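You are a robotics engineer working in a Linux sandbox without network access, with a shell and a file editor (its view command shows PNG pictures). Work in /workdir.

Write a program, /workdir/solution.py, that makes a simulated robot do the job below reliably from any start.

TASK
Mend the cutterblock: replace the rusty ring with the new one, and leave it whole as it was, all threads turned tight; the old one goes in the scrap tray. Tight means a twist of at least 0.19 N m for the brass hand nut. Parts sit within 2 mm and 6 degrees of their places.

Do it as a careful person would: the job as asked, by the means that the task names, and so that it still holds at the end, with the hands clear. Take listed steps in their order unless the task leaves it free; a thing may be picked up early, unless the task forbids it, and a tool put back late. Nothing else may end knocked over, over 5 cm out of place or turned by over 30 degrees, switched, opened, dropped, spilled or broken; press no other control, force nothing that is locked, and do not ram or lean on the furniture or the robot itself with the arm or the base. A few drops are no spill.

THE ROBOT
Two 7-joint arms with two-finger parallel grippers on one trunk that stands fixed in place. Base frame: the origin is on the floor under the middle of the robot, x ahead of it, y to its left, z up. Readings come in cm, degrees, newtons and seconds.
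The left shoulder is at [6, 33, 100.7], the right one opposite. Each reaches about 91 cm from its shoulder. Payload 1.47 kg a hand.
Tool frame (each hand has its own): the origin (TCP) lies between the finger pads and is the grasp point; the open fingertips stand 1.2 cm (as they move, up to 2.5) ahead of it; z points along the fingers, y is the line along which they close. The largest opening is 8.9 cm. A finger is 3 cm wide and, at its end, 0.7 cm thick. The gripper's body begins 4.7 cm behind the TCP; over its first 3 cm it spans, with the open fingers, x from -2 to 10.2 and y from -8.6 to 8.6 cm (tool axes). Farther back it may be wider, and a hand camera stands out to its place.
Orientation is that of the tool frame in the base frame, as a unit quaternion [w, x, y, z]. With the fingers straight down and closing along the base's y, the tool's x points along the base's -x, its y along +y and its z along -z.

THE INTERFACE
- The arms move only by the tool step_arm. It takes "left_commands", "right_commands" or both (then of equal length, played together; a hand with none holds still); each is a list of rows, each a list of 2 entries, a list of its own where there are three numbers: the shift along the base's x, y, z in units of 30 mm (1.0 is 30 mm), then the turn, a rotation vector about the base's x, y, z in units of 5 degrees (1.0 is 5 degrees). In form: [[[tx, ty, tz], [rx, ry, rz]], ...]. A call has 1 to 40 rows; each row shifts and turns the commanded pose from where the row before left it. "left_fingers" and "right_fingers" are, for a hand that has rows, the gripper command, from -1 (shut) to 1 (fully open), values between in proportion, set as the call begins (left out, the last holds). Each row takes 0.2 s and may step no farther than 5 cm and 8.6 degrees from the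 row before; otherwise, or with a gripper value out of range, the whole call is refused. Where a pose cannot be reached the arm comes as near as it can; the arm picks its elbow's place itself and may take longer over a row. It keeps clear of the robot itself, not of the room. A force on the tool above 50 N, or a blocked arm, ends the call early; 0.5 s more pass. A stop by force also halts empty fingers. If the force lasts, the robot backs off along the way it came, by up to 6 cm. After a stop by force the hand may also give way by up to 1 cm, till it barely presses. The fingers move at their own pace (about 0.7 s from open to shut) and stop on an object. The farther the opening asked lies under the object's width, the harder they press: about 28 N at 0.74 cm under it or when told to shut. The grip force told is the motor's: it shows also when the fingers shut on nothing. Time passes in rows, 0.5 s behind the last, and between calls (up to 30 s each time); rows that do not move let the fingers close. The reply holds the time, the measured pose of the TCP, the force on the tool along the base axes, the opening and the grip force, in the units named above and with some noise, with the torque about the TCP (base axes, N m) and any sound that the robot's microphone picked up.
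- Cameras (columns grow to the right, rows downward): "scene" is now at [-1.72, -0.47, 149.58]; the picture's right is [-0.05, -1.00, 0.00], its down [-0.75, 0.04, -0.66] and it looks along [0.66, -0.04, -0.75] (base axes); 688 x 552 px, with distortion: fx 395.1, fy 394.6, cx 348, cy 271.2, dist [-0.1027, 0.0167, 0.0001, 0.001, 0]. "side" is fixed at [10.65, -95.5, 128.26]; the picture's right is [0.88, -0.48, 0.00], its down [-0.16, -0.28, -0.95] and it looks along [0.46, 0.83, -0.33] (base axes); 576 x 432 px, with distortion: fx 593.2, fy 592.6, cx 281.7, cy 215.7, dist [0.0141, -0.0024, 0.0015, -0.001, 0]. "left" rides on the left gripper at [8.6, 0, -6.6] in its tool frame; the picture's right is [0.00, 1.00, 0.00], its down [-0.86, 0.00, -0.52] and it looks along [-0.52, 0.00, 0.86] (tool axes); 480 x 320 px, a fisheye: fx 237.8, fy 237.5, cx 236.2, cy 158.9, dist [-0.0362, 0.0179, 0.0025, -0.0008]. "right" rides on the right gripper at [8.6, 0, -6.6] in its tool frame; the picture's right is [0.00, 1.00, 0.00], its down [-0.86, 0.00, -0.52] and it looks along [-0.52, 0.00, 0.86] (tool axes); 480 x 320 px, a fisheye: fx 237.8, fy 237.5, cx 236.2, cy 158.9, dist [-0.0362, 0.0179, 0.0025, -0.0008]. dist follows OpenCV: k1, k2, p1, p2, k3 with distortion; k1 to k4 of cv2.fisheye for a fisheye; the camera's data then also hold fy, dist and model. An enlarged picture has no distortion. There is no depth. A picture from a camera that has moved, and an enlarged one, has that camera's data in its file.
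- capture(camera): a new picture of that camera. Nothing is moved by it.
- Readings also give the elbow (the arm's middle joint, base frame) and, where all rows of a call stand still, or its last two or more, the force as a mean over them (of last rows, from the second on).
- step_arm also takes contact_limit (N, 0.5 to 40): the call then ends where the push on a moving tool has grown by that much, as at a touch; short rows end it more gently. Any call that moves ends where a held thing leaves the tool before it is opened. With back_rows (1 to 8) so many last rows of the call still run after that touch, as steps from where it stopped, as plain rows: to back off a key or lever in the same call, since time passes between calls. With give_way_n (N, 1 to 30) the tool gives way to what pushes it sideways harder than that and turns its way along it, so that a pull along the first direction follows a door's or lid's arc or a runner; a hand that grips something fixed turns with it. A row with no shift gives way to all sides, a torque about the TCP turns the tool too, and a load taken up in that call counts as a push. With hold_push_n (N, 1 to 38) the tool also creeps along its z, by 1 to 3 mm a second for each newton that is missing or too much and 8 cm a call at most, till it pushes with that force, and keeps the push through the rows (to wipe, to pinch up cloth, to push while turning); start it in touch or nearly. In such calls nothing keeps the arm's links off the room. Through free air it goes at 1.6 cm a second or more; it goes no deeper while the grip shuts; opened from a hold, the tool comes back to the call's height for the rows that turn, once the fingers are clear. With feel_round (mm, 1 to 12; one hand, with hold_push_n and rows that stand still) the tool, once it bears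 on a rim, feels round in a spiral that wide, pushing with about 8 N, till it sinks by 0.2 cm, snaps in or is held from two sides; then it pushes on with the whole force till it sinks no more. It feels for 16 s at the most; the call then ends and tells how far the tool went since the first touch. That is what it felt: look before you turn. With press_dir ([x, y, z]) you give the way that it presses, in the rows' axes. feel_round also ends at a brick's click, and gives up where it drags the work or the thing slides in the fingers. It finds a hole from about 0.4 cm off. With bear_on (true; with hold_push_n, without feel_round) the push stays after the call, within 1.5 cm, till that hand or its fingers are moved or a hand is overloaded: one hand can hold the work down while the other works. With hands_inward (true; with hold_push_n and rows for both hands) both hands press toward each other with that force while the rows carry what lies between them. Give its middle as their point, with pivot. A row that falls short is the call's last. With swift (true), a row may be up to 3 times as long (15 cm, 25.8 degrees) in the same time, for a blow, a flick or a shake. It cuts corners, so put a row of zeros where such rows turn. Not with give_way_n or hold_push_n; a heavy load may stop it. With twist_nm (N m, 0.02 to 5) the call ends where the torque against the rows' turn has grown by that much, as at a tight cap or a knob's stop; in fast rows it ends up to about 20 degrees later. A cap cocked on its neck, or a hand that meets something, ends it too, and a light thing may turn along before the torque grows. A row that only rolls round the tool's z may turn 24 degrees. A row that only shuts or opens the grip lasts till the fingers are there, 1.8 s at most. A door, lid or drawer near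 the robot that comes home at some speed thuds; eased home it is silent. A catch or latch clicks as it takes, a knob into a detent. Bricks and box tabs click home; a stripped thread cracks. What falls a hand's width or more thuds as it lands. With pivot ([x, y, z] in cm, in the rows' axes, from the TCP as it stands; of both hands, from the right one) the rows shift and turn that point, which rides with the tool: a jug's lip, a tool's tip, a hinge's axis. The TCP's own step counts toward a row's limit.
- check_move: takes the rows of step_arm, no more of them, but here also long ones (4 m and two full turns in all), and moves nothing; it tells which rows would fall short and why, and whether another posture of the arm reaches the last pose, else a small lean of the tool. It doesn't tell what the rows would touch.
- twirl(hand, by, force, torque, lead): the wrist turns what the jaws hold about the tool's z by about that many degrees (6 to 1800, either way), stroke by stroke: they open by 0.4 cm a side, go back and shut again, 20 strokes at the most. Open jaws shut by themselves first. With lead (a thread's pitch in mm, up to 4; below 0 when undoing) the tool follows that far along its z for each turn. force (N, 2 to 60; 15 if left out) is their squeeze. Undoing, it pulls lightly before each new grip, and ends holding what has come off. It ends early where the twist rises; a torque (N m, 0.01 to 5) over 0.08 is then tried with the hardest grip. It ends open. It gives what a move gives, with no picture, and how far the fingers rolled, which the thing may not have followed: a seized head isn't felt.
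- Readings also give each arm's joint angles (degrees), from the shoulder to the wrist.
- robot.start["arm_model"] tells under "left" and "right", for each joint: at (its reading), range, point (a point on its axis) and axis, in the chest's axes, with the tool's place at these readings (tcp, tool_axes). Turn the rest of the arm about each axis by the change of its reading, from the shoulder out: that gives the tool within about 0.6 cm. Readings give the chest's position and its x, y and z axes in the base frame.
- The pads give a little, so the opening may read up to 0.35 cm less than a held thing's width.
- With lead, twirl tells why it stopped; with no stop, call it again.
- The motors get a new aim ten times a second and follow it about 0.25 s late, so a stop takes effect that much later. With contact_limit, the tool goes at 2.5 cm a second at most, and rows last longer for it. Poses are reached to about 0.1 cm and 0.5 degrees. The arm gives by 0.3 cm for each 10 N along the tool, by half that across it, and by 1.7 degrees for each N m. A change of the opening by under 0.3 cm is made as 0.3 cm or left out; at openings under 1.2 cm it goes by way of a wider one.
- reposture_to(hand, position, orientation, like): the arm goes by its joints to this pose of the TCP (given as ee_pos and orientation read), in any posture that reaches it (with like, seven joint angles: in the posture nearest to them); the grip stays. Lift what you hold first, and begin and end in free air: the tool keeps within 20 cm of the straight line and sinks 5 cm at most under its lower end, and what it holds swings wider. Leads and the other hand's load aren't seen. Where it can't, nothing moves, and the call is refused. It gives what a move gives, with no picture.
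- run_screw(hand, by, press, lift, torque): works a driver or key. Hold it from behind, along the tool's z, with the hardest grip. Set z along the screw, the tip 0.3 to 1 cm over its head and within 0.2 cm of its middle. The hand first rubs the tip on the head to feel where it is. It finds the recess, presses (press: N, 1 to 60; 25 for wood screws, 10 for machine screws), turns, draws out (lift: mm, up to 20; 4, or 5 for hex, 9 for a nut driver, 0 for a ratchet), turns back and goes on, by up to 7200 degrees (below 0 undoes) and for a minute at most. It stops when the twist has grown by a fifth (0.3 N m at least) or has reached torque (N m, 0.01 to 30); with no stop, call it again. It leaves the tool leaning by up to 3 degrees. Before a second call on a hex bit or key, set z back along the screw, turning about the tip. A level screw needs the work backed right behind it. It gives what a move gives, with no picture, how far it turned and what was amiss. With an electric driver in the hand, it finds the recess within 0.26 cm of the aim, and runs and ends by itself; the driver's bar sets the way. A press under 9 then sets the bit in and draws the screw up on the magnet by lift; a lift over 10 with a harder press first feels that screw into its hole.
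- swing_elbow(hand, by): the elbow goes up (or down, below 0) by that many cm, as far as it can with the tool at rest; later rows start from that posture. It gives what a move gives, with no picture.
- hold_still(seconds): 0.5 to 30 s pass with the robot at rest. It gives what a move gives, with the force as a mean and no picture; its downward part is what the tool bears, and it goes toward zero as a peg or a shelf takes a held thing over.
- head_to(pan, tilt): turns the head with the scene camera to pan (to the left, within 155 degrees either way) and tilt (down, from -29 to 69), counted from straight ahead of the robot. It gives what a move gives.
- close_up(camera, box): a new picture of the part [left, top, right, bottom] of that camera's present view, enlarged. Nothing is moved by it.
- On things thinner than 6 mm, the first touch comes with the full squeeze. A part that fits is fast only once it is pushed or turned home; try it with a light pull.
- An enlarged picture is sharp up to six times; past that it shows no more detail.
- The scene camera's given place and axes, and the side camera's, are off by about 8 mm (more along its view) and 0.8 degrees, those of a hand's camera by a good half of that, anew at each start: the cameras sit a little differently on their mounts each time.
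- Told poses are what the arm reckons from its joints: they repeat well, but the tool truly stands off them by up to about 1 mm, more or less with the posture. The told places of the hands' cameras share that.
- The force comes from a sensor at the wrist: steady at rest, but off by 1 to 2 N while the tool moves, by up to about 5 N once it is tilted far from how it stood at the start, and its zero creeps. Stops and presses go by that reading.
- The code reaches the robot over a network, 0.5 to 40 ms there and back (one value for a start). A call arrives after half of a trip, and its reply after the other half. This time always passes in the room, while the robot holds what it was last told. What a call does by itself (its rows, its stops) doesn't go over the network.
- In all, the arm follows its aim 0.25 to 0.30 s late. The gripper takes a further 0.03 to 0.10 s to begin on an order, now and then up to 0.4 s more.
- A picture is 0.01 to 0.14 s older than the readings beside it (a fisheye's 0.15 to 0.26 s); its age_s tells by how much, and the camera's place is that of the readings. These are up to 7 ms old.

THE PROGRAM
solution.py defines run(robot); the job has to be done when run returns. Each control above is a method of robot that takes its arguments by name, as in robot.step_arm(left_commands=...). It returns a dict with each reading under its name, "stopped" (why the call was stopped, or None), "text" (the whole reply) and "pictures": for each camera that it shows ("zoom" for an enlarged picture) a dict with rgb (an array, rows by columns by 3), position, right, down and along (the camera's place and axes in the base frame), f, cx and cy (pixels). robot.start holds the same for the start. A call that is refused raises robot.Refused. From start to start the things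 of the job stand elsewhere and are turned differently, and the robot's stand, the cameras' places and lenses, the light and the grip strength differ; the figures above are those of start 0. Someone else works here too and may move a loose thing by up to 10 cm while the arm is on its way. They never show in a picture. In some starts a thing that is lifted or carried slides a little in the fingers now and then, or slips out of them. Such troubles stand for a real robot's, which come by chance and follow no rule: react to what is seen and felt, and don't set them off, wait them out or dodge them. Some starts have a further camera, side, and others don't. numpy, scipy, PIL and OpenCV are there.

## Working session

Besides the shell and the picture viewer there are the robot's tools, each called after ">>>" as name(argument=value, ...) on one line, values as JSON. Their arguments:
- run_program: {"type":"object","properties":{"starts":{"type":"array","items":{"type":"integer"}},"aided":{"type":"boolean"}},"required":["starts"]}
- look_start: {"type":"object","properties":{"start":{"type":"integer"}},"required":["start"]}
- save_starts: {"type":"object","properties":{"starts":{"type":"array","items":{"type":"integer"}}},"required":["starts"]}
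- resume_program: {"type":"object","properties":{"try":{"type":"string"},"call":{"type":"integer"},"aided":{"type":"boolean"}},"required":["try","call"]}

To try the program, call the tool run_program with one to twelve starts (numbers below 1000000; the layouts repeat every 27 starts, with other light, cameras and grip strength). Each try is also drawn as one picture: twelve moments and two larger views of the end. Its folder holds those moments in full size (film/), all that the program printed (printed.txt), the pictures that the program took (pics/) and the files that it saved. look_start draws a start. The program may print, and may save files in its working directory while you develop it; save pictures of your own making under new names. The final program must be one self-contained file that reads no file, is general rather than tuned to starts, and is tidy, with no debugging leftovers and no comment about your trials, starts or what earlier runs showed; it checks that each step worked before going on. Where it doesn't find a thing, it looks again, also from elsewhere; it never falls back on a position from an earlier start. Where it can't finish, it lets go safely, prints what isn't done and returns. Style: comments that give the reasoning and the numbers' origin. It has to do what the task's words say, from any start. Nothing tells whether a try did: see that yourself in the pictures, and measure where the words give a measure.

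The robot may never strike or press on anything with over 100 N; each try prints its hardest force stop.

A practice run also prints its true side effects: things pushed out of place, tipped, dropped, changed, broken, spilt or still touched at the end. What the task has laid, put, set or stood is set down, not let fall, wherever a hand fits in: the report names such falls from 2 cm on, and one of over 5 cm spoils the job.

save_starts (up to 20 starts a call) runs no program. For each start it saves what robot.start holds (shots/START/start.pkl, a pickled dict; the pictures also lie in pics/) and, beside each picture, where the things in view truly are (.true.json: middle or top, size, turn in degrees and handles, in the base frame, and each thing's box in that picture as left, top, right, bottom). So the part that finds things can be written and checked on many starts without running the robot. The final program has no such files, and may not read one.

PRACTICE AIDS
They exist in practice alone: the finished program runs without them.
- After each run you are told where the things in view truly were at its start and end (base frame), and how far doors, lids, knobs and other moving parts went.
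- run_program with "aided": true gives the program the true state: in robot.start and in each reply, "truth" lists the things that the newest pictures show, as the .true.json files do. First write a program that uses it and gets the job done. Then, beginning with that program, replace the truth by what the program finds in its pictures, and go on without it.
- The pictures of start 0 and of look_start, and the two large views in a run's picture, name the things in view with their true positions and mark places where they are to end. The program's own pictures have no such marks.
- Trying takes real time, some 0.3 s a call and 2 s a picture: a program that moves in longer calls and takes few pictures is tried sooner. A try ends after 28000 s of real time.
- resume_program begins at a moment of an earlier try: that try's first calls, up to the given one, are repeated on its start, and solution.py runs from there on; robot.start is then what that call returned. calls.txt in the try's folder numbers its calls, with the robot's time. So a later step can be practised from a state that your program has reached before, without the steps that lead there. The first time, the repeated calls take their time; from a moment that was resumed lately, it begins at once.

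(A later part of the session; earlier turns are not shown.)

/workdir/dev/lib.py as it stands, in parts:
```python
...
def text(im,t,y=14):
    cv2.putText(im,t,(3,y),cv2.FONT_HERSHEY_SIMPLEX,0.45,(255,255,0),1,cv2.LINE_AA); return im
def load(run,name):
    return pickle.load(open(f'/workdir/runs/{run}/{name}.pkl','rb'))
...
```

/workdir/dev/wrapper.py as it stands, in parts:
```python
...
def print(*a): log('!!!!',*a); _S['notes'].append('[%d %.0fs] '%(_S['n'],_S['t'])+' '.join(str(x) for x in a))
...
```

>>> run_program(starts=[1048,1049,1050,1051,1052,1053,1054,1055,1056,1057,1058,1059])

```text
start 1048: the program ran to its end; ended at 529 s after 342 calls; force stops 0; side effects: none; picture: runs/052_start1048/film.png
truly, at the start (base frame, cm): ring middle [69.5, 22.0, 77.1], turned -70.0 degrees; ring middle [69.5, 22.0, 78.5], turned -50.0 degrees; ring middle [69.5, 22.0, 79.9], turned -30.0 degrees; ring middle [69.5, 22.0, 81.3], turned -10.0 degrees; ring middle [69.8, 6.3, 74.9], turned 73.0 degrees; ring middle [69.5, 22.0, 84.1], turned 30.0 degrees; top collar middle [69.5, 22.0, 85.2], turned 50.0 degrees; guide bearing middle [69.5, 22.0, 86.5], turned -90.0 degrees; brass hand nut middle [69.5, 22.0, 88.1], turned -90.0 degrees; rusty ring middle [69.5, 22.0, 82.7], turned 10.0 degrees; scrap tray top [57.9, -5.4, 74.4], turned -101.0 degrees; scrap tray middle [57.9, -5.4, 75.2], turned -101.0 degrees; setting stand middle [69.5, 22.0, 81.2], turned -90.0 degrees
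truly, at the end (base frame, cm): ring middle [69.5, 22.0, 77.1], turned -70.0 degrees; ring middle [69.5, 22.0, 78.5], turned -50.0 degrees; ring middle [69.5, 22.0, 79.9], turned -30.0 degrees; ring middle [69.5, 22.0, 81.3], turned -9.0 degrees; ring middle [69.5, 22.0, 82.7], turned 11.0 degrees; ring middle [69.5, 22.0, 84.1], turned 30.0 degrees; top collar middle [69.5, 22.0, 85.2], turned 50.0 degrees; guide bearing middle [69.5, 22.0, 86.5], turned -89.0 degrees; brass hand nut middle [69.5, 22.0, 88.2], turned 62.0 degrees; rusty ring middle [57.8, -5.3, 75.3], turned -61.0 degrees; scrap tray top [57.9, -5.4, 74.4], turned -101.0 degrees; setting stand middle [69.5, 22.0, 81.2], turned -90.0 degrees; grooved post middle [58.5, -50.5, 82.3], turned -90.0 degrees; grooved post middle [58.5, -55.5, 82.3], turned 0.0 degrees; grooved post middle [58.5, -60.5, 82.3], turned 90.0 degrees
The cutterblock is mended.

start 1049: the program ran to its end; ended at 540 s after 342 calls; force stops 0; side effects: none; picture: runs/052_start1049/film.png
truly, at the start (base frame, cm): ring middle [69.5, 22.0, 77.1], turned -70.0 degrees; ring middle [69.5, 22.0, 78.5], turned -50.0 degrees; ring middle [69.5, 22.0, 79.9], turned -30.0 degrees; ring middle [69.5, 22.0, 81.3], turned -10.0 degrees; ring middle [56.0, 8.5, 74.9], turned 3.0 degrees; ring middle [69.5, 22.0, 84.1], turned 30.0 degrees; top collar middle [69.5, 22.0, 85.2], turned 50.0 degrees; guide bearing middle [69.5, 22.0, 86.5], turned -90.0 degrees; brass hand nut middle [69.5, 22.0, 88.1], turned -90.0 degrees; rusty ring middle [69.5, 22.0, 82.7], turned 10.0 degrees; scrap tray top [70.5, 2.1, 74.4], turned -134.0 degrees
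truly, at the end (base frame, cm): ring middle [69.5, 22.0, 77.1], turned -70.0 degrees; ring middle [69.5, 22.0, 78.5], turned -50.0 degrees; ring middle [69.5, 22.0, 79.9], turned -30.0 degrees; ring middle [69.5, 22.0, 81.3], turned -10.0 degrees; ring middle [69.5, 22.0, 82.7], turned 10.0 degrees; ring middle [69.5, 22.0, 84.1], turned 30.0 degrees; top collar middle [69.5, 22.0, 85.2], turned 50.0 degrees; guide bearing middle [69.5, 22.0, 86.5], turned -91.0 degrees; brass hand nut middle [69.5, 22.0, 88.2], turned 39.0 degrees; rusty ring middle [70.4, 2.2, 75.3], turned -6.0 degrees; scrap tray top [70.5, 2.1, 74.4], turned -134.0 degrees; setting stand middle [69.5, 22.0, 81.2], turned -90.0 degrees; grooved post middle [58.5, -50.5, 82.3], turned -90.0 degrees; grooved post middle [58.5, -55.5, 82.3], turned 0.0 degrees; grooved post middle [58.5, -60.5, 82.3], turned 90.0 degrees
Trying again: the nut slipped out of the fingers
The cutterblock is mended.

start 1050: the program ran to its end; ended at 603 s after 381 calls; force stops 0; side effects: none; picture: runs/052_start1050/film.png
truly, at the start (base frame, cm): ring middle [69.5, 12.0, 77.1], turned -70.0 degrees; ring middle [69.5, 12.0, 78.5], turned -50.0 degrees; ring middle [69.5, 12.0, 79.9], turned -30.0 degrees; ring middle [69.5, 12.0, 81.3], turned -10.0 degrees; ring middle [63.1, -3.1, 74.9], turned -116.0 degrees; ring middle [69.5, 12.0, 84.1], turned 30.0 degrees; top collar middle [69.5, 12.0, 85.2], turned 50.0 degrees; guide bearing middle [69.5, 12.0, 86.5], turned -90.0 degrees; brass hand nut middle [69.5, 12.0, 88.1], turned -90.0 degrees; rusty ring middle [69.5, 12.0, 82.7], turned 10.0 degrees; scrap tray top [66.4, -18.2, 74.4], turned -96.0 degrees
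truly, at the end (base frame, cm): ring middle [69.5, 12.0, 77.1], turned -71.0 degrees; ring middle [69.5, 12.0, 78.5], turned -51.0 degrees; ring middle [69.5, 12.0, 79.9], turned -30.0 degrees; ring middle [69.5, 12.0, 81.3], turned -10.0 degrees; ring middle [69.5, 12.0, 82.7], turned -170.0 degrees; ring middle [69.5, 12.0, 84.1], turned 29.0 degrees; top collar middle [69.5, 12.0, 85.2], turned 48.0 degrees; guide bearing middle [69.5, 12.0, 86.5], turned -97.0 degrees; brass hand nut middle [69.5, 12.0, 88.2], turned -170.0 degrees; rusty ring middle [66.6, -18.2, 75.3], turned -21.0 degrees; scrap tray top [66.4, -18.2, 74.4], turned -96.0 degrees; grooved post middle [58.5, -60.5, 82.3], turned -90.0 degrees; setting stand middle [69.5, 12.0, 81.2], turned -90.0 degrees
Trying again: the rusty ring slipped out of the fingers
Trying again: the bearing slipped out of the fingers
The cutterblock is mended.

start 1051: the program ran to its end; ended at 564 s after 345 calls; force stops 0; side effects: none; picture: runs/052_start1051/film.png
truly, at the start (base frame, cm): ring middle [74.5, 22.0, 77.1], turned -70.0 degrees; ring middle [74.5, 22.0, 78.5], turned -50.0 degrees; ring middle [74.5, 22.0, 79.9], turned -30.0 degrees; ring middle [74.5, 22.0, 81.3], turned -10.0 degrees; ring middle [70.7, 6.6, 74.9], turned 125.0 degrees; ring middle [74.5, 22.0, 84.1], turned 30.0 degrees; top collar middle [74.5, 22.0, 85.2], turned 50.0 degrees; guide bearing middle [74.5, 22.0, 86.5], turned -90.0 degrees; brass hand nut middle [74.5, 22.0, 88.1], turned -90.0 degrees; rusty ring middle [74.5, 22.0, 82.7], turned 10.0 degrees; scrap tray top [81.3, -8.2, 74.4], turned -83.0 degrees
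truly, at the end (base frame, cm): ring middle [74.5, 22.0, 77.1], turned -70.0 degrees; ring middle [74.5, 22.0, 78.5], turned -50.0 degrees; ring middle [74.5, 22.0, 79.9], turned -30.0 degrees; ring middle [74.5, 22.0, 81.3], turned -10.0 degrees; ring middle [74.5, 22.0, 82.7], turned -170.0 degrees; ring middle [74.5, 22.0, 84.1], turned 30.0 degrees; top collar middle [74.5, 22.0, 85.2], turned 50.0 degrees; guide bearing middle [74.5, 22.0, 86.5], turned -90.0 degrees; brass hand nut middle [74.5, 22.0, 88.2], turned 57.0 degrees; rusty ring middle [81.2, -7.9, 75.3], turned -24.0 degrees; scrap tray top [81.3, -8.2, 74.4], turned -83.0 degrees; setting stand middle [74.5, 22.0, 81.2], turned -90.0 degrees; grooved post middle [63.5, -50.5, 82.3], turned -90.0 degrees
Trying again: the arm fell short
The cutterblock is mended.

start 1052: the program ran to its end; ended at 535 s after 345 calls; force stops 0; side effects: none; picture: runs/052_start1052/film.png
truly, at the start (base frame, cm): ring middle [74.5, 22.0, 77.1], turned -70.0 degrees; ring middle [74.5, 22.0, 78.5], turned -50.0 degrees; ring middle [74.5, 22.0, 79.9], turned -30.0 degrees; ring middle [74.5, 22.0, 81.3], turned -10.0 degrees; ring middle [70.4, 5.0, 74.9], turned -15.0 degrees; ring middle [74.5, 22.0, 84.1], turned 30.0 degrees; top collar middle [74.5, 22.0, 85.2], turned 50.0 degrees; guide bearing middle [74.5, 22.0, 86.5], turned -90.0 degrees; brass hand nut middle [74.5, 22.0, 88.1], turned -90.0 degrees; rusty ring middle [74.5, 22.0, 82.7], turned 10.0 degrees; scrap tray top [71.0, -11.7, 74.4], turned -103.0 degrees
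truly, at the end (base frame, cm): ring middle [74.5, 22.0, 77.1], turned -70.0 degrees; ring middle [74.5, 22.0, 78.5], turned -50.0 degrees; ring middle [74.5, 22.0, 79.9], turned -30.0 degrees; ring middle [74.5, 22.0, 81.3], turned -10.0 degrees; ring middle [74.6, 22.0, 82.7], turned 10.0 degrees; ring middle [74.5, 22.0, 84.1], turned 30.0 degrees; top collar middle [74.5, 22.0, 85.2], turned 50.0 degrees; guide bearing middle [74.5, 22.0, 86.5], turned -90.0 degrees; brass hand nut middle [74.5, 22.0, 88.2], turned 59.0 degrees; rusty ring middle [70.8, -11.8, 75.3], turned -14.0 degrees; scrap tray top [71.0, -11.7, 74.4], turned -103.0 degrees; setting stand middle [74.5, 22.0, 81.2], turned -90.0 degrees; grooved post middle [63.5, -50.5, 82.3], turned -90.0 degrees
The cutterblock is mended.

start 1053: the program ran to its end; ended at 559 s after 345 calls; force stops 0; side effects: none; picture: runs/052_start1053/film.png
truly, at the start (base frame, cm): ring middle [69.5, 17.0, 77.1], turned -70.0 degrees; ring middle [69.5, 17.0, 78.5], turned -50.0 degrees; ring middle [69.5, 17.0, 79.9], turned -30.0 degrees; ring middle [69.5, 17.0, 81.3], turned -10.0 degrees; ring middle [60.5, 2.2, 74.9], turned 75.0 degrees; ring middle [69.5, 17.0, 84.1], turned 30.0 degrees; top collar middle [69.5, 17.0, 85.2], turned 50.0 degrees; guide bearing middle [69.5, 17.0, 86.5], turned -90.0 degrees; brass hand nut middle [69.5, 17.0, 88.1], turned -90.0 degrees; rusty ring middle [69.5, 17.0, 82.7], turned 10.0 degrees; scrap tray top [63.0, -11.3, 74.4], turned -111.0 degrees; scrap tray middle [63.0, -11.3, 75.2], turned -111.0 degrees; setting stand middle [69.5, 17.0, 81.2], turned -90.0 degrees
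truly, at the end (base frame, cm): ring middle [69.5, 17.0, 77.1], turned -70.0 degrees; ring middle [69.5, 17.0, 78.5], turned -50.0 degrees; ring middle [69.5, 17.0, 79.9], turned -30.0 degrees; ring middle [69.5, 17.0, 81.3], turned -10.0 degrees; ring middle [69.5, 17.0, 82.7], turned 9.0 degrees; ring middle [69.5, 17.0, 84.1], turned 28.0 degrees; top collar middle [69.5, 17.0, 85.2], turned 48.0 degrees; guide bearing middle [69.5, 17.0, 86.5], turned -89.0 degrees; brass hand nut middle [69.5, 17.0, 88.2], turned 143.0 degrees; rusty ring middle [63.0, -11.2, 75.3], turned -18.0 degrees; scrap tray top [63.0, -11.3, 74.4], turned -111.0 degrees; setting stand middle [69.5, 17.0, 81.2], turned -90.0 degrees; grooved post middle [58.5, -55.5, 82.3], turned -90.0 degrees; grooved post middle [58.5, -60.5, 82.3], turned 0.0 degrees
The cutterblock is mended.

start 1054: the program ran to its end; ended at 608 s after 356 calls; force stops 0; side effects: none; picture: runs/052_start1054/film.png
truly, at the start (base frame, cm): ring middle [69.5, 12.0, 77.1], turned -70.0 degrees; ring middle [69.5, 12.0, 78.5], turned -50.0 degrees; ring middle [69.5, 12.0, 79.9], turned -30.0 degrees; ring middle [69.5, 12.0, 81.3], turned -10.0 degrees; ring middle [57.1, 7.3, 74.9], turned 83.0 degrees; ring middle [69.5, 12.0, 84.1], turned 30.0 degrees; top collar middle [69.5, 12.0, 85.2], turned 50.0 degrees; guide bearing middle [69.5, 12.0, 86.5], turned -90.0 degrees; brass hand nut middle [69.5, 12.0, 88.1], turned -90.0 degrees; rusty ring middle [69.5, 12.0, 82.7], turned 10.0 degrees; scrap tray top [59.3, -9.2, 74.4], turned -118.0 degrees; scrap tray middle [59.3, -9.2, 75.2], turned -118.0 degrees; setting stand middle [69.5, 12.0, 81.2], turned -90.0 degrees
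truly, at the end (base frame, cm): ring middle [69.5, 12.0, 77.1], turned -70.0 degrees; ring middle [69.5, 12.0, 78.5], turned -50.0 degrees; ring middle [69.5, 12.0, 79.9], turned -31.0 degrees; ring middle [69.5, 12.0, 81.3], turned -11.0 degrees; ring middle [69.5, 12.0, 82.7], turned 10.0 degrees; ring middle [69.5, 12.0, 84.1], turned 30.0 degrees; top collar middle [69.5, 12.0, 85.2], turned 51.0 degrees; guide bearing middle [69.5, 12.0, 86.5], turned -87.0 degrees; brass hand nut middle [69.5, 12.0, 88.2], turned 9.0 degrees; rusty ring middle [59.3, -8.9, 75.3], turned -78.0 degrees; scrap tray top [59.3, -9.2, 74.4], turned -118.0 degrees; grooved post middle [58.5, -60.5, 82.3], turned -90.0 degrees; setting stand middle [69.5, 12.0, 81.2], turned -90.0 degrees
The cutterblock is mended.

start 1055: the program ran to its end; ended at 555 s after 345 calls; force stops 0; side effects: none; picture: runs/052_start1055/film.png
truly, at the start (base frame, cm): ring middle [69.5, 12.0, 77.1], turned -70.0 degrees; ring middle [69.5, 12.0, 78.5], turned -50.0 degrees; ring middle [69.5, 12.0, 79.9], turned -30.0 degrees; ring middle [69.5, 12.0, 81.3], turned -10.0 degrees; ring middle [55.3, 2.1, 74.9], turned -127.0 degrees; ring middle [69.5, 12.0, 84.1], turned 30.0 degrees; top collar middle [69.5, 12.0, 85.2], turned 50.0 degrees; guide bearing middle [69.5, 12.0, 86.5], turned -90.0 degrees; brass hand nut middle [69.5, 12.0, 88.1], turned -90.0 degrees; rusty ring middle [69.5, 12.0, 82.7], turned 10.0 degrees; scrap tray top [62.5, -14.2, 74.4], turned -127.0 degrees; setting stand middle [69.5, 12.0, 81.2], turned -90.0 degrees
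truly, at the end (base frame, cm): ring middle [69.5, 12.0, 77.1], turned -70.0 degrees; ring middle [69.5, 12.0, 78.5], turned -50.0 degrees; ring middle [69.5, 12.0, 79.9], turned -30.0 degrees; ring middle [69.5, 12.0, 81.3], turned -9.0 degrees; ring middle [69.5, 12.0, 82.7], turned -170.0 degrees; ring middle [69.5, 12.0, 84.1], turned 29.0 degrees; top collar middle [69.5, 12.0, 85.2], turned 49.0 degrees; guide bearing middle [69.5, 12.0, 86.5], turned -95.0 degrees; brass hand nut middle [69.5, 12.0, 88.2], turned 142.0 degrees; rusty ring middle [62.4, -14.1, 75.3], turned -15.0 degrees; scrap tray top [62.5, -14.2, 74.4], turned -127.0 degrees; grooved post middle [58.5, -60.5, 82.3], turned -90.0 degrees; setting stand middle [69.5, 12.0, 81.2], turned -90.0 degrees
The cutterblock is mended.

start 1056: the program ran to its end; ended at 574 s after 366 calls; force stops 0; side effects: none; picture: runs/052_start1056/film.png
truly, at the start (base frame, cm): ring middle [74.5, 27.0, 77.1], turned -70.0 degrees; ring middle [74.5, 27.0, 78.5], turned -50.0 degrees; ring middle [74.5, 27.0, 79.9], turned -30.0 degrees; ring middle [74.5, 27.0, 81.3], turned -10.0 degrees; ring middle [60.5, 10.8, 74.9], turned 100.0 degrees; ring middle [74.5, 27.0, 84.1], turned 30.0 degrees; top collar middle [74.5, 27.0, 85.2], turned 50.0 degrees; guide bearing middle [74.5, 27.0, 86.5], turned -90.0 degrees; brass hand nut middle [74.5, 27.0, 88.1], turned -90.0 degrees; rusty ring middle [74.5, 27.0, 82.7], turned 10.0 degrees; scrap tray top [77.3, -3.0, 74.4], turned -110.0 degrees
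truly, at the end (base frame, cm): ring middle [74.5, 27.0, 77.1], turned -71.0 degrees; ring middle [74.5, 27.0, 78.5], turned -51.0 degrees; ring middle [74.5, 27.0, 79.9], turned -32.0 degrees; ring middle [74.5, 27.0, 81.3], turned -13.0 degrees; ring middle [74.5, 27.0, 82.7], turned 8.0 degrees; ring middle [74.5, 27.0, 84.1], turned 29.0 degrees; top collar middle [74.5, 27.0, 85.2], turned 49.0 degrees; guide bearing middle [74.5, 27.0, 86.5], turned -91.0 degrees; brass hand nut middle [74.5, 27.0, 88.2], turned 39.0 degrees; rusty ring middle [77.1, -3.0, 75.3], turned -7.0 degrees; scrap tray top [77.3, -3.0, 74.4], turned -110.0 degrees; setting stand middle [74.5, 27.0, 81.2], turned -90.0 degrees; grooved post middle [63.5, -45.5, 82.3], turned -90.0 degrees; grooved post middle [63.5, -50.5, 82.3], turned 0.0 degrees
Trying again: the new ring slipped out of the fingers
The cutterblock is mended.

start 1057: the program ran to its end; ended at 613 s after 385 calls; force stops 0; side effects: none; picture: runs/052_start1057/film.png
truly, at the start (base frame, cm): ring middle [69.5, 17.0, 77.1], turned -70.0 degrees; ring middle [69.5, 17.0, 78.5], turned -50.0 degrees; ring middle [69.5, 17.0, 79.9], turned -30.0 degrees; ring middle [69.5, 17.0, 81.3], turned -10.0 degrees; ring middle [58.2, 5.5, 74.9], turned 14.0 degrees; ring middle [69.5, 17.0, 84.1], turned 30.0 degrees; top collar middle [69.5, 17.0, 85.2], turned 50.0 degrees; guide bearing middle [69.5, 17.0, 86.5], turned -90.0 degrees; brass hand nut middle [69.5, 17.0, 88.1], turned -90.0 degrees; rusty ring middle [69.5, 17.0, 82.7], turned 10.0 degrees; scrap tray top [68.9, -12.8, 74.4], turned -98.0 degrees
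truly, at the end (base frame, cm): ring middle [69.5, 17.0, 77.1], turned -70.0 degrees; ring middle [69.5, 17.0, 78.5], turned -51.0 degrees; ring middle [69.5, 17.0, 79.9], turned -32.0 degrees; ring middle [69.5, 17.0, 81.3], turned -12.0 degrees; ring middle [69.5, 17.0, 82.7], turned 9.0 degrees; ring middle [69.5, 17.0, 84.1], turned 29.0 degrees; top collar middle [69.5, 17.0, 85.2], turned 50.0 degrees; guide bearing middle [69.5, 17.0, 86.5], turned -89.0 degrees; brass hand nut middle [69.5, 17.0, 88.2], turned 33.0 degrees; rusty ring middle [68.8, -12.5, 75.3], turned -16.0 degrees; scrap tray top [68.9, -12.8, 74.4], turned -98.0 degrees; setting stand middle [69.5, 17.0, 81.2], turned -90.0 degrees; grooved post middle [58.5, -55.5, 82.3], turned -90.0 degrees; grooved post middle [58.5, -60.5, 82.3], turned 0.0 degrees
Trying again: the new ring slipped out of the fingers
Trying again: the ring slipped out of the fingers
The cutterblock is mended.

start 1058: the program ran to its end; ended at 576 s after 347 calls; force stops 0; side effects: none; picture: runs/052_start1058/film.png
truly, at the start (base frame, cm): ring middle [69.5, 17.0, 77.1], turned -70.0 degrees; ring middle [69.5, 17.0, 78.5], turned -50.0 degrees; ring middle [69.5, 17.0, 79.9], turned -30.0 degrees; ring middle [69.5, 17.0, 81.3], turned -10.0 degrees; ring middle [58.4, 2.9, 74.9], turned -33.0 degrees; ring middle [69.5, 17.0, 84.1], turned 30.0 degrees; top collar middle [69.5, 17.0, 85.2], turned 50.0 degrees; guide bearing middle [69.5, 17.0, 86.5], turned -90.0 degrees; brass hand nut middle [69.5, 17.0, 88.1], turned -90.0 degrees; rusty ring middle [69.5, 17.0, 82.7], turned 10.0 degrees; scrap tray top [70.4, -2.2, 74.4], turned -100.0 degrees
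truly, at the end (base frame, cm): ring middle [69.5, 17.0, 77.1], turned -70.0 degrees; ring middle [69.5, 17.0, 78.5], turned -50.0 degrees; ring middle [69.5, 17.0, 79.9], turned -30.0 degrees; ring middle [69.5, 17.0, 81.3], turned -10.0 degrees; ring middle [69.5, 17.0, 82.7], turned 10.0 degrees; ring middle [69.5, 17.0, 84.1], turned 29.0 degrees; top collar middle [69.5, 17.0, 85.2], turned 49.0 degrees; guide bearing middle [69.5, 17.0, 86.5], turned -89.0 degrees; brass hand nut middle [69.5, 17.0, 88.2], turned 54.0 degrees; rusty ring middle [70.6, -2.2, 75.3], turned -9.0 degrees; scrap tray top [70.4, -2.2, 74.4], turned -100.0 degrees; setting stand middle [69.5, 17.0, 81.2], turned -90.0 degrees; grooved post middle [58.5, -55.5, 82.3], turned -90.0 degrees; grooved post middle [58.5, -60.5, 82.3], turned 0.0 degrees
The cutterblock is mended.

start 1059: the program ran to its end; ended at 567 s after 368 calls; force stops 0; side effects: none; picture: runs/052_start1059/film.png
truly, at the start (base frame, cm): ring middle [69.5, 12.0, 77.1], turned -70.0 degrees; ring middle [69.5, 12.0, 78.5], turned -50.0 degrees; ring middle [69.5, 12.0, 79.9], turned -30.0 degrees; ring middle [69.5, 12.0, 81.3], turned -10.0 degrees; ring middle [55.5, 3.3, 74.9], turned 155.0 degrees; ring middle [69.5, 12.0, 84.1], turned 30.0 degrees; top collar middle [69.5, 12.0, 85.2], turned 50.0 degrees; guide bearing middle [69.5, 12.0, 86.5], turned -90.0 degrees; brass hand nut middle [69.5, 12.0, 88.1], turned -90.0 degrees; rusty ring middle [69.5, 12.0, 82.7], turned 10.0 degrees; scrap tray top [65.8, -20.8, 74.4], turned -79.0 degrees; scrap tray middle [65.8, -20.8, 75.2], turned -79.0 degrees
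truly, at the end (base frame, cm): ring middle [69.5, 12.0, 77.1], turned -70.0 degrees; ring middle [69.5, 12.0, 78.5], turned -50.0 degrees; ring middle [69.5, 12.0, 79.9], turned -30.0 degrees; ring middle [69.5, 12.0, 81.3], turned -10.0 degrees; ring middle [69.5, 12.0, 82.7], turned -170.0 degrees; ring middle [69.5, 12.0, 84.1], turned 30.0 degrees; top collar middle [69.5, 12.0, 85.2], turned 50.0 degrees; guide bearing middle [69.5, 12.0, 86.5], turned -89.0 degrees; brass hand nut middle [69.5, 12.0, 88.2], turned -132.0 degrees; rusty ring middle [65.6, -20.8, 75.3], turned -22.0 degrees; scrap tray top [65.8, -20.8, 74.4], turned -79.0 degrees; grooved post middle [58.5, -60.5, 82.3], turned -90.0 degrees; setting stand middle [69.5, 12.0, 81.2], turned -90.0 degrees
Trying again: the nut slipped out of the fingers
The cutterblock is mended.
```

```bash
cd /workdir; md5sum solution.py; cat runs/048_start*/printed.txt runs/051_start*/printed.txt runs/052_start*/printed.txt | sort | uniq -c; echo tries with slips: $(grep -l slipped runs/048_start*/printed.txt runs/051_start*/printed.txt runs/052_start*/printed.txt | wc -l); echo slips: $(cat runs/048_start*/printed.txt runs/051_start*/printed.txt runs/052_start*/printed.txt | grep -c slipped)
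python3 - <<'EOF'
from PIL import Image, ImageDraw
import glob,json
def ends(runs,out):
    M=Image.new('RGB',(6*300,4*300))
    for k,r in enumerate(runs):
        z=sorted(glob.glob(r+'/pics/*_zoom.png'))
        a=Image.open(z[-2]).convert('RGB').resize((150,150)); b=Image.open(z[-1]).convert('RGB').resize((150,150))
        f=Image.open(sorted(glob.glob(r+'/film/*.png'))[-1]).convert('RGB'); w,h=f.size
        f=f.crop((int(w*.1),int(h*.12),int(w*.9),int(h*.12)+int(w*.4))).resize((300,150))
        x,y=k%6*300,k//6*300; M.paste(f,(x,y)); M.paste(a,(x,y+150)); M.paste(b,(x+150,y+150))
        ImageDraw.Draw(M).text((x+3,y+3),r[-4:],fill='yellow')
    M.save(out)
ends(sorted(glob.glob('runs/05[12]_start*')),'/tmp/e52.png')
for r in ('052_start1051','048_start1024'):
    print(r)
    for f in sorted(glob.glob(f'runs/{r}/pics/*_left.json')): print('  ',f[-13:],json.load(open(f))['position'])
EOF
python3 - <<'EOF'
a=[l.split() for l in open('/workdir/runs/052_start1051/calls.txt')]
print(' '.join(f'{l[0]}:{l[3][:4]}@{float(l[1]):.0f}' for l in a[:45])); print(' '.join(f'{l[0]}:{l[3][:4]}@{float(l[1]):.0f}' for l in a[155:200])); print(' '.join(f'{l[0]}:{l[3][:4]}@{float(l[1]):.0f}' for l in a[-16:]))
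EOF
```

```text
e7608df317b699f9a7a4dde4218ac9a2  solution.py
     36 The cutterblock is mended.
      1 Trying again: the arm fell short
      1 Trying again: the bearing slipped out of the fingers
      3 Trying again: the collar slipped out of the fingers
      2 Trying again: the new ring slipped out of the fingers
      6 Trying again: the nut slipped out of the fingers
      2 Trying again: the ring slipped out of the fingers
      2 Trying again: the rusty ring slipped out of the fingers
tries with slips: 11
slips: 16
052_start1051
   000_left.json [29.74, 26.1, 115.98]
   010_left.json [63.5, 20.61, 107.51]
   031_left.json [66.4, 10.03, 107.64]
   035_left.json [68.73, 16.93, 107.64]
   115_left.json [57.51, 42.72, 89.6]
   137_left.json [57.1, 20.04, 89.15]
   159_left.json [58.68, 52.94, 89.05]
   183_left.json [54.0, 35.16, 89.08]
   197_left.json [66.57, 10.52, 107.68]
   211_left.json [82.08, -7.91, 92.65]
   388_left.json [58.04, -5.3, 107.67]
048_start1024
   000_left.json [24.42, 20.98, 121.88]
   010_left.json [63.16, 19.12, 107.66]
   032_left.json [66.37, 9.94, 107.69]
   035_left.json [68.68, 16.65, 107.5]
   141_left.json [58.46, 43.01, 89.65]
   163_left.json [57.01, 19.88, 89.27]
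   199_left.json [58.63, 52.83, 89.09]
   224_left.json [54.3, 35.8, 89.09]
   237_left.json [66.52, 9.94, 107.6]
   251_left.json [81.94, -8.43, 92.51]
   322_left.json [68.18, 48.02, 107.68]
   450_left.json [57.88, -5.73, 107.62]
1:step@3 2:repo@6 3:step@8 4:head@9 5:capt@9 6:step@16 7:hold@17 8:capt@18 9:hold@19 10:clos@19 11:step@21 12:hold@22 13:clos@22 14:step@26 15:hold@27 16:clos@27 17:step@32 18:hold@34 19:clos@34 20:step@35 21:step@37 22:step@38 23:step@42 24:hold@43 25:capt@43 26:step@46 27:hold@47 28:capt@47 29:hold@48 30:clos@48 31:chec@50 32:step@53 33:hold@54 34:clos@54 35:chec@55 36:step@56 37:step@58 38:step@59 39:step@61 40:hold@62 41:clos@62 42:step@64 43:step@65 44:step@68 45:step@69
156:step@236 157:step@238 158:step@239 159:step@240 160:step@244 161:hold@245 162:clos@245 163:step@249 164:hold@250 165:capt@250 166:chec@251 167:step@255 168:hold@256 169:clos@256 170:chec@257 171:step@258 172:step@260 173:step@262 174:step@266 175:chec@266 176:step@270 177:hold@271 178:capt@271 179:hold@272 180:clos@272 181:step@276 182:step@278 183:step@279 184:step@280 185:hold@282 186:clos@282 187:chec@285 188:step@288 189:hold@289 190:clos@289 191:chec@292 192:step@293 193:step@295 194:step@297 195:step@298 196:step@302 197:hold@303 198:clos@303 199:step@306 200:hold@307
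330:step@542 331:step@543 332:step@544 333:step@544 334:step@545 335:step@546 336:step@547 337:hold@548 338:clos@548 339:step@552 340:hold@553 341:capt@553 342:hold@555 343:clos@555 344:step@558 345:step@564
```

View /tmp/e52.png

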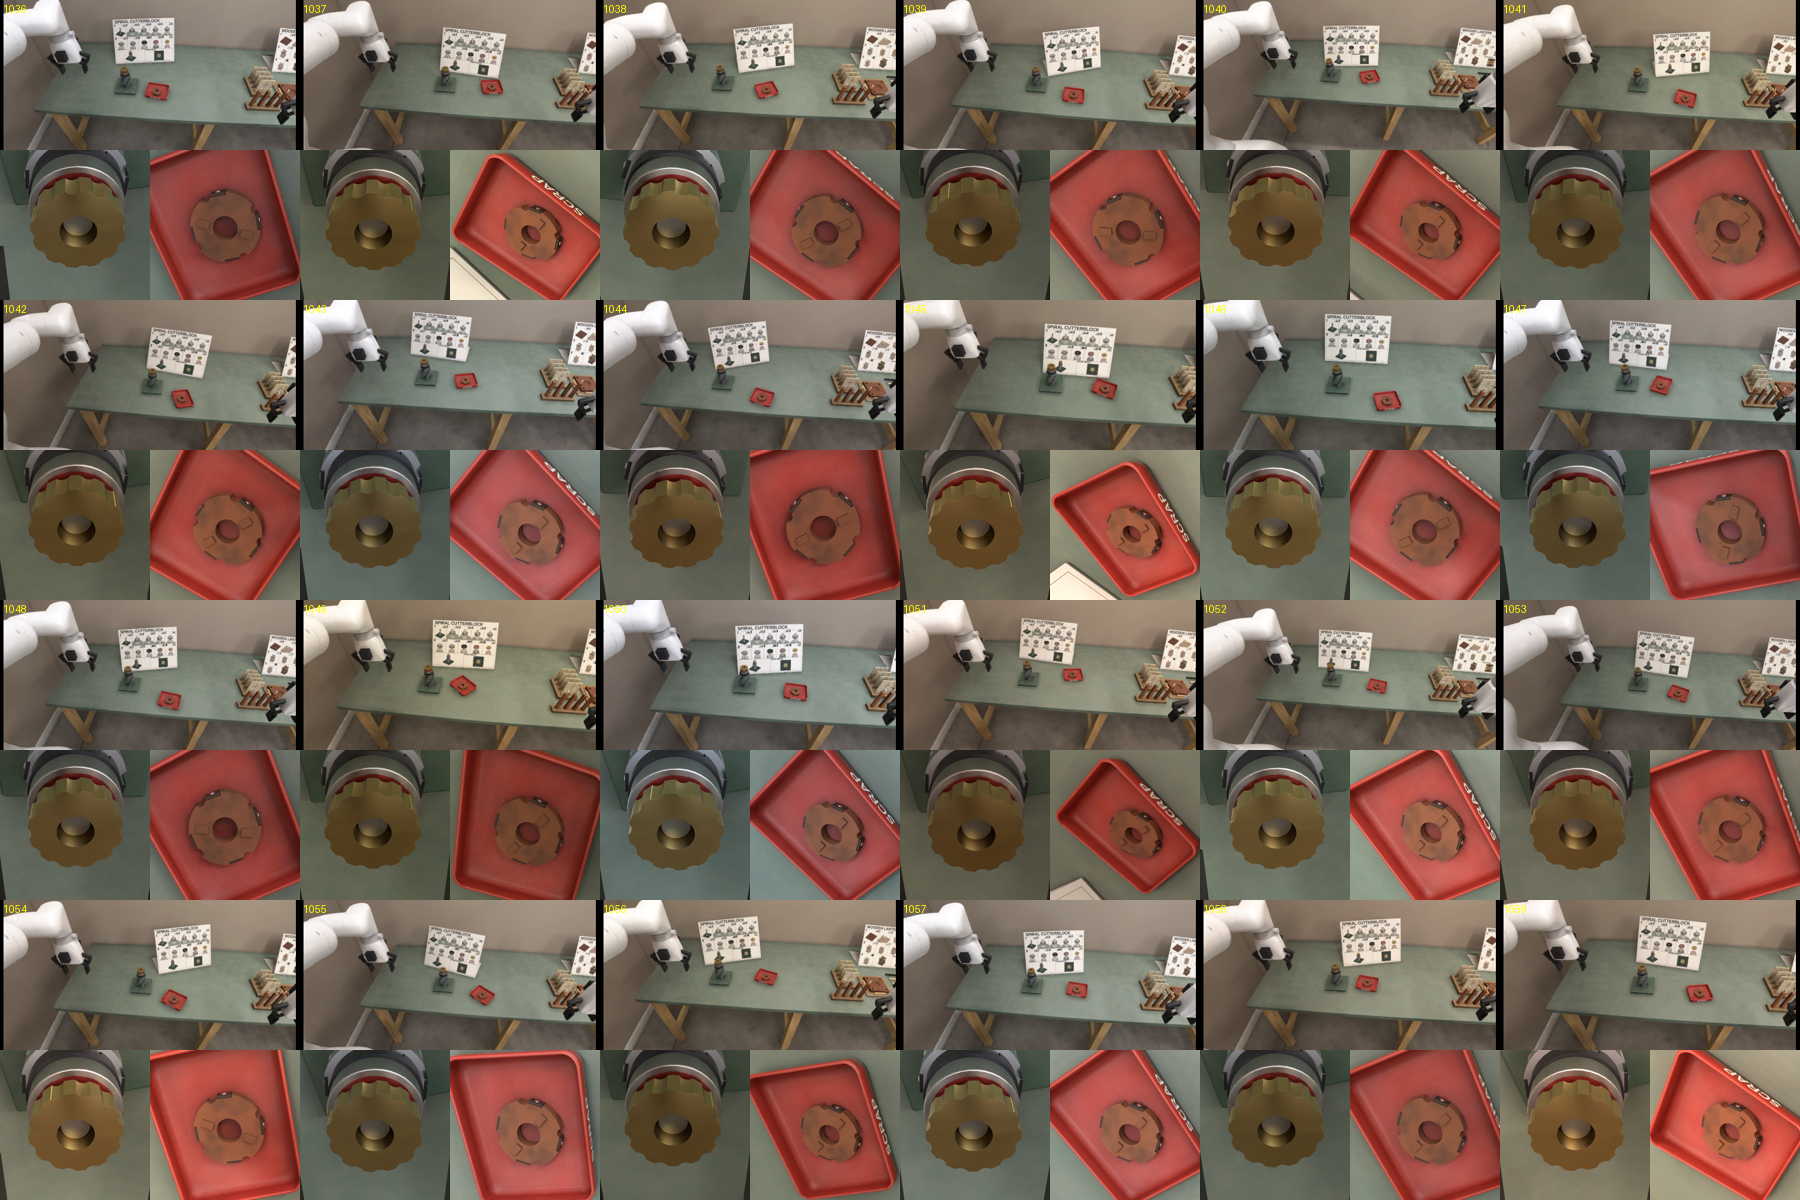

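View /workdir/runs/052_start1051/film.png

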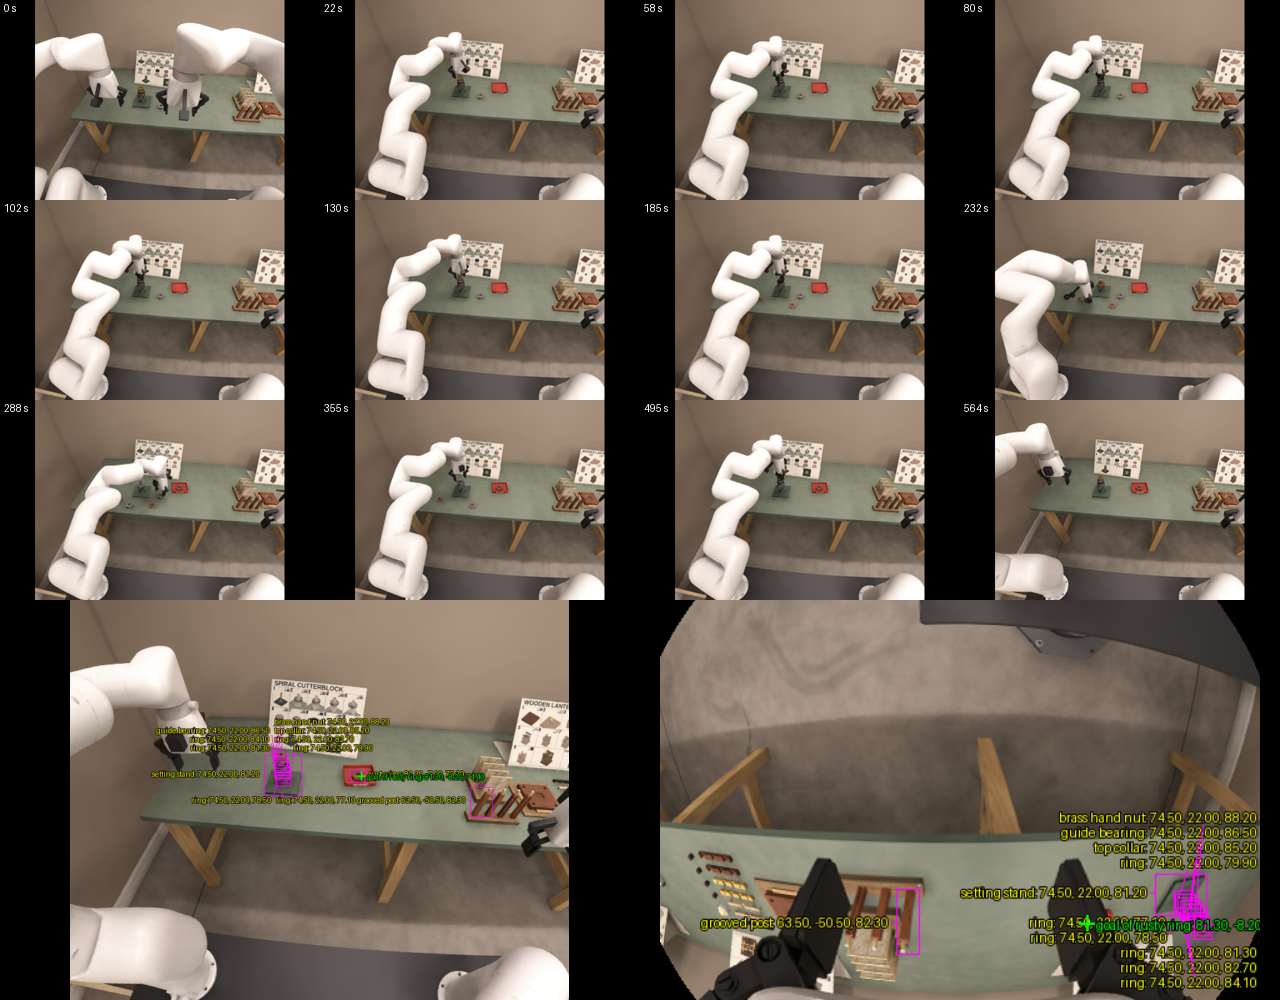

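```bash
cd /workdir && python3 - <<'EOF'
import difflib
def calls(r): return [l.split() for l in open(f'/workdir/runs/{r}/calls.txt')]
a,b=calls('052_start1051'),calls('052_start1052')
for op,i1,i2,j1,j2 in difflib.SequenceMatcher(None,[l[3] for l in a],[l[3] for l in b],autojunk=False).get_opcodes():
    if op!='equal': print(op,[(l[0],l[1],l[3]) for l in a[i1:i2]],'|',[(l[0],l[1],l[3]) for l in b[j1:j2]])
print(' '.join(f'{l[0]}:{l[3][:4]}@{float(l[1]):.0f}' for l in a))
EOF
python3 - <<'EOF'
import glob,json
for f in sorted(glob.glob('/workdir/runs/052_start1051/pics/*_zoom.json')): print(f[-13:-10],json.load(open(f))['position'],end='; ')
EOF
```

```text
replace [('248', '405.9', 'step_arm'), ('249', '406.6', 'step_arm')] | [('248', '384.6', 'hold_still'), ('249', '384.6', 'close_up')]
1:step@3 2:repo@6 3:step@8 4:head@9 5:capt@9 6:step@16 7:hold@17 8:capt@18 9:hold@19 10:clos@19 11:step@21 12:hold@22 13:clos@22 14:step@26 15:hold@27 16:clos@27 17:step@32 18:hold@34 19:clos@34 20:step@35 21:step@37 22:step@38 23:step@42 24:hold@43 25:capt@43 26:step@46 27:hold@47 28:capt@47 29:hold@48 30:clos@48 31:chec@50 32:step@53 33:hold@54 34:clos@54 35:chec@55 36:step@56 37:step@58 38:step@59 39:step@61 40:hold@62 41:clos@62 42:step@64 43:step@65 44:step@68 45:step@69 46:step@72 47:hold@73 48:clos@73 49:step@75 50:step@76 51:step@79 52:step@80 53:step@83 54:hold@84 55:clos@84 56:step@86 57:step@87 58:step@90 59:step@91 60:step@94 61:hold@95 62:clos@95 63:step@97 64:step@98 65:step@101 66:step@102 67:step@105 68:hold@106 69:clos@106 70:step@108 71:step@109 72:step@112 73:step@113 74:step@116 75:hold@117 76:clos@117 77:step@118 78:step@120 79:step@123 80:step@125 81:step@126 82:step@129 83:hold@130 84:clos@130 85:step@131 86:step@132 87:step@135 88:step@138 89:step@139 90:chec@139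 91:step@142 92:hold@143 93:capt@143 94:hold@144 95:clos@145 96:step@148 97:step@151 98:step@152 99:step@153 100:chec@153 101:step@156 102:hold@157 103:clos@157 104:chec@158 105:step@159 106:step@162 107:step@163 108:step@166 109:chec@166 110:step@169 111:hold@170 112:capt@170 113:hold@172 114:clos@172 115:step@176 116:step@178 117:step@179 118:step@180 119:chec@180 120:step@184 121:hold@185 122:clos@185 123:chec@186 124:step@187 125:step@190 126:step@191 127:step@194 128:chec@194 129:step@198 130:hold@199 131:capt@199 132:hold@200 133:clos@200 134:step@204 135:step@206 136:step@207 137:step@208 138:step@212 139:hold@213 140:clos@213 141:chec@214 142:step@216 143:hold@217 144:clos@217 145:chec@218 146:step@219 147:step@222 148:step@223 149:step@226 150:chec@226 151:step@230 152:hold@231 153:capt@231 154:hold@232 155:clos@232 156:step@236 157:step@238 158:step@239 159:step@240 160:step@244 161:hold@245 162:clos@245 163:step@249 164:hold@250 165:capt@250 166:chec@251 167:step@255 168:hold@256 169:clos@256 170:chec@257 171:step@258 172:step@260 173:step@262 174:step@266 175:chec@266 176:step@270 177:hold@271 178:capt@271 179:hold@272 180:clos@272 181:step@276 182:step@278 183:step@279 184:step@280 185:hold@282 186:clos@282 187:chec@285 188:step@288 189:hold@289 190:clos@289 191:chec@292 192:step@293 193:step@295 194:step@297 195:step@298 196:step@302 197:hold@303 198:clos@303 199:step@306 200:hold@307 201:clos@307 202:step@309 203:step@311 204:step@314 205:step@320 206:step@321 207:step@322 208:hold@323 209:clos@323 210:chec@324 211:step@327 212:hold@328 213:clos@328 214:chec@331 215:step@332 216:step@334 217:step@336 218:step@337 219:step@340 220:hold@341 221:clos@341 222:step@344 223:step@346 224:step@348 225:step@353 226:step@354 227:step@355 228:hold@356 229:clos@356 230:chec@357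 231:step@362 232:hold@363 233:clos@363 234:chec@364 235:step@365 236:step@368 237:step@369 238:step@370 239:step@374 240:hold@375 241:clos@375 242:step@378 243:step@380 244:step@382 245:step@402 246:step@404 247:step@405 248:step@406 249:step@407 250:chec@407 251:step@410 252:hold@412 253:clos@412 254:chec@413 255:step@414 256:step@416 257:step@418 258:step@419 259:step@423 260:hold@424 261:clos@424 262:step@426 263:step@428 264:step@430 265:step@433 266:step@434 267:step@435 268:hold@436 269:clos@436 270:chec@437 271:step@441 272:hold@442 273:clos@442 274:chec@443 275:step@444 276:step@446 277:step@448 278:step@449 279:step@454 280:hold@455 281:clos@455 282:step@457 283:step@460 284:step@463 285:step@465 286:step@466 287:step@469 288:hold@470 289:clos@470 290:step@472 291:step@474 292:step@478 293:step@479 294:step@482 295:hold@483 296:clos@483 297:step@484 298:step@486 299:step@490 300:step@491 301:step@494 302:hold@495 303:clos@495 304:step@497 305:step@499 306:step@502 307:step@503 308:step@506 309:hold@507 310:clos@507 311:step@508 312:step@510 313:step@515 314:step@516 315:step@519 316:hold@520 317:clos@520 318:step@522 319:step@523 320:step@527 321:step@528 322:step@531 323:hold@532 324:clos@532 325:step@533 326:step@535 327:step@536 328:step@541 329:step@541 330:step@542 331:step@543 332:step@544 333:step@544 334:step@545 335:step@546 336:step@547 337:hold@548 338:clos@548 339:step@552 340:hold@553 341:capt@553 342:hold@555 343:clos@555 344:step@558 345:step@564
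012 [63.51, 20.61, 107.51]; 016 [69.17, 15.42, 99.04]; 020 [83.2, 20.82, 99.22]; 024 [71.72, 30.18, 99.25]; 037 [68.73, 16.92, 107.64]; 042 [77.32, 29.66, 101.02]; 050 [67.18, 17.63, 96.73]; 059 [67.42, 17.79, 96.88]; 068 [67.3, 17.72, 97.15]; 077 [67.27, 17.77, 97.22]; 086 [67.27, 17.74, 97.4]; 095 [67.29, 17.65, 97.56]; 105 [67.28, 17.9, 97.82]; 117 [57.51, 42.72, 89.6]; 127 [69.03, 28.76, 98.52]; 139 [57.1, 20.04, 89.15]; 149 [69.17, 28.86, 97.23]; 161 [58.68, 52.94, 89.05]; 169 [69.6, 29.26, 99.62]; 173 [69.04, 28.73, 95.83]; 186 [54.0, 35.16, 89.08]; 194 [69.52, 29.18, 99.6]; 201 [75.63, 22.57, 99.05]; 214 [82.08, -7.91, 92.64]; 220 [82.2, -7.94, 91.65]; 225 [77.09, 0.82, 86.61]; 234 [83.06, 23.72, 98.61]; 237 [82.82, 24.98, 98.54]; 246 [82.7, 25.01, 94.33]; 250 [66.25, 34.24, 86.59]; 259 [81.45, 27.81, 98.59]; 268 [81.41, 27.75, 95.83]; 272 [70.66, 56.18, 86.63]; 281 [82.26, 26.68, 98.75]; 294 [69.13, 14.18, 86.85]; 303 [82.08, 26.56, 98.74]; 311 [82.11, 26.56, 98.48]; 315 [70.47, 43.35, 87.09]; 324 [69.11, 28.81, 99.05]; 333 [68.81, 28.7, 97.8]; 340 [69.0, 28.67, 97.6]; 348 [69.11, 28.65, 97.47]; 355 [69.14, 28.73, 97.38]; 362 [68.97, 28.61, 97.16]; 370 [69.07, 28.69, 97.02]; 384 [73.21, 13.65, 100.19]; 390 [58.04, -5.3, 107.67]; 
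```

```bash
cd /workdir && cat > dev/peek.py <<'EOF'
def run(robot):
    print(robot.start['text'][:1500])
EOF
cp dev/peek.py solution.py
```

```text
(no output)
```

>>> resume_program(try="052_start1051", call=247)

```text
start 1051: the program ran to its end; ended at 405 s after 0 calls; force stops 0; side effects: none; picture: runs/053_start1051/film.png
truly, at the start (base frame, cm): ring middle [74.5, 22.0, 77.1], turned -70.0 degrees; ring middle [74.5, 22.0, 78.5], turned -50.0 degrees; ring middle [74.5, 22.0, 79.9], turned -30.0 degrees; ring middle [74.5, 22.0, 81.3], turned -10.0 degrees; ring middle [70.7, 6.6, 74.9], turned 125.0 degrees; ring middle [74.5, 22.0, 84.1], turned 30.0 degrees; top collar middle [74.5, 22.0, 85.2], turned 50.0 degrees; guide bearing middle [74.5, 22.0, 86.5], turned -90.0 degrees; brass hand nut middle [74.5, 22.0, 88.1], turned -90.0 degrees; rusty ring middle [74.5, 22.0, 82.7], turned 10.0 degrees; scrap tray top [81.3, -8.2, 74.4], turned -83.0 degrees
truly, at the end (base frame, cm): ring middle [74.5, 22.0, 77.1], turned -70.0 degrees; ring middle [74.5, 22.0, 78.5], turned -50.0 degrees; ring middle [74.5, 22.0, 79.9], turned -30.0 degrees; ring middle [74.5, 22.0, 81.3], turned -10.0 degrees; ring middle [74.5, 22.0, 82.7], turned -170.0 degrees; ring middle [74.5, 22.0, 84.1], turned 30.0 degrees; top collar middle [74.5, 22.0, 85.2], turned 50.0 degrees; guide bearing middle [60.5, 11.9, 74.7], turned -106.0 degrees; brass hand nut middle [64.0, 37.1, 74.8], turned 74.0 degrees; rusty ring middle [81.2, -7.9, 75.3], turned -24.0 degrees; scrap tray top [81.3, -8.2, 74.4], turned -83.0 degrees; setting stand middle [74.5, 22.0, 81.2], turned -90.0 degrees; leaflet middle [105.5, 12.3, 87.3], turned -97.0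 degrees; scrap tray middle [81.3, -8.2, 75.2], turned -83.0 degrees; grooved post middle [63.5, -50.5, 82.3], turned -90.0 degrees
time_s: 404.9
left_ee_pos: [74.82, 22.93, 90.61]
left_orientation: [0.0, 0.966, 0.258, 0.002]
left_ft_force: [-0.1, -0.5, -0.3]
left_wrist_torque: [0.07, 0.0, -0.01]
left_gripper_width: 6.27
left_grasp_force: 0.0
left_joint angles: [7.0, 53.9, 3.0, 46.5, -2.5, 79.5, 39.1]
left_elbow: [32.51, 29.4, 113.69]
right_ee_pos: [28.01, -42.0, 107.72]
right_orientation: [0.001, 0.001, 1.0, 0.0]
right_ft_force: [-0.2, -0.5, -0.3]
right_wrist_torque: [0.08, -0.03, -0.03]
right_gripper_width: 8.88
right_grasp_force: 0.1
right_joint angles: [40.6, -63.3, -31.3, 134.4, -28.5, 103.3, -161.7]
right_elbow: [-10.59, -50.8, 117.9]
left joints allow a turn about the tool's z of: [220.0, -140.0]
chest position: [0.01, 0.02, 100.69]
chest axes: [[1.0, 0.0, 0.0], [0.0, 1.0, 0.0], [0.0, 0.0, 1.0]]
head pan, tilt: [5.0, 47.1]
```

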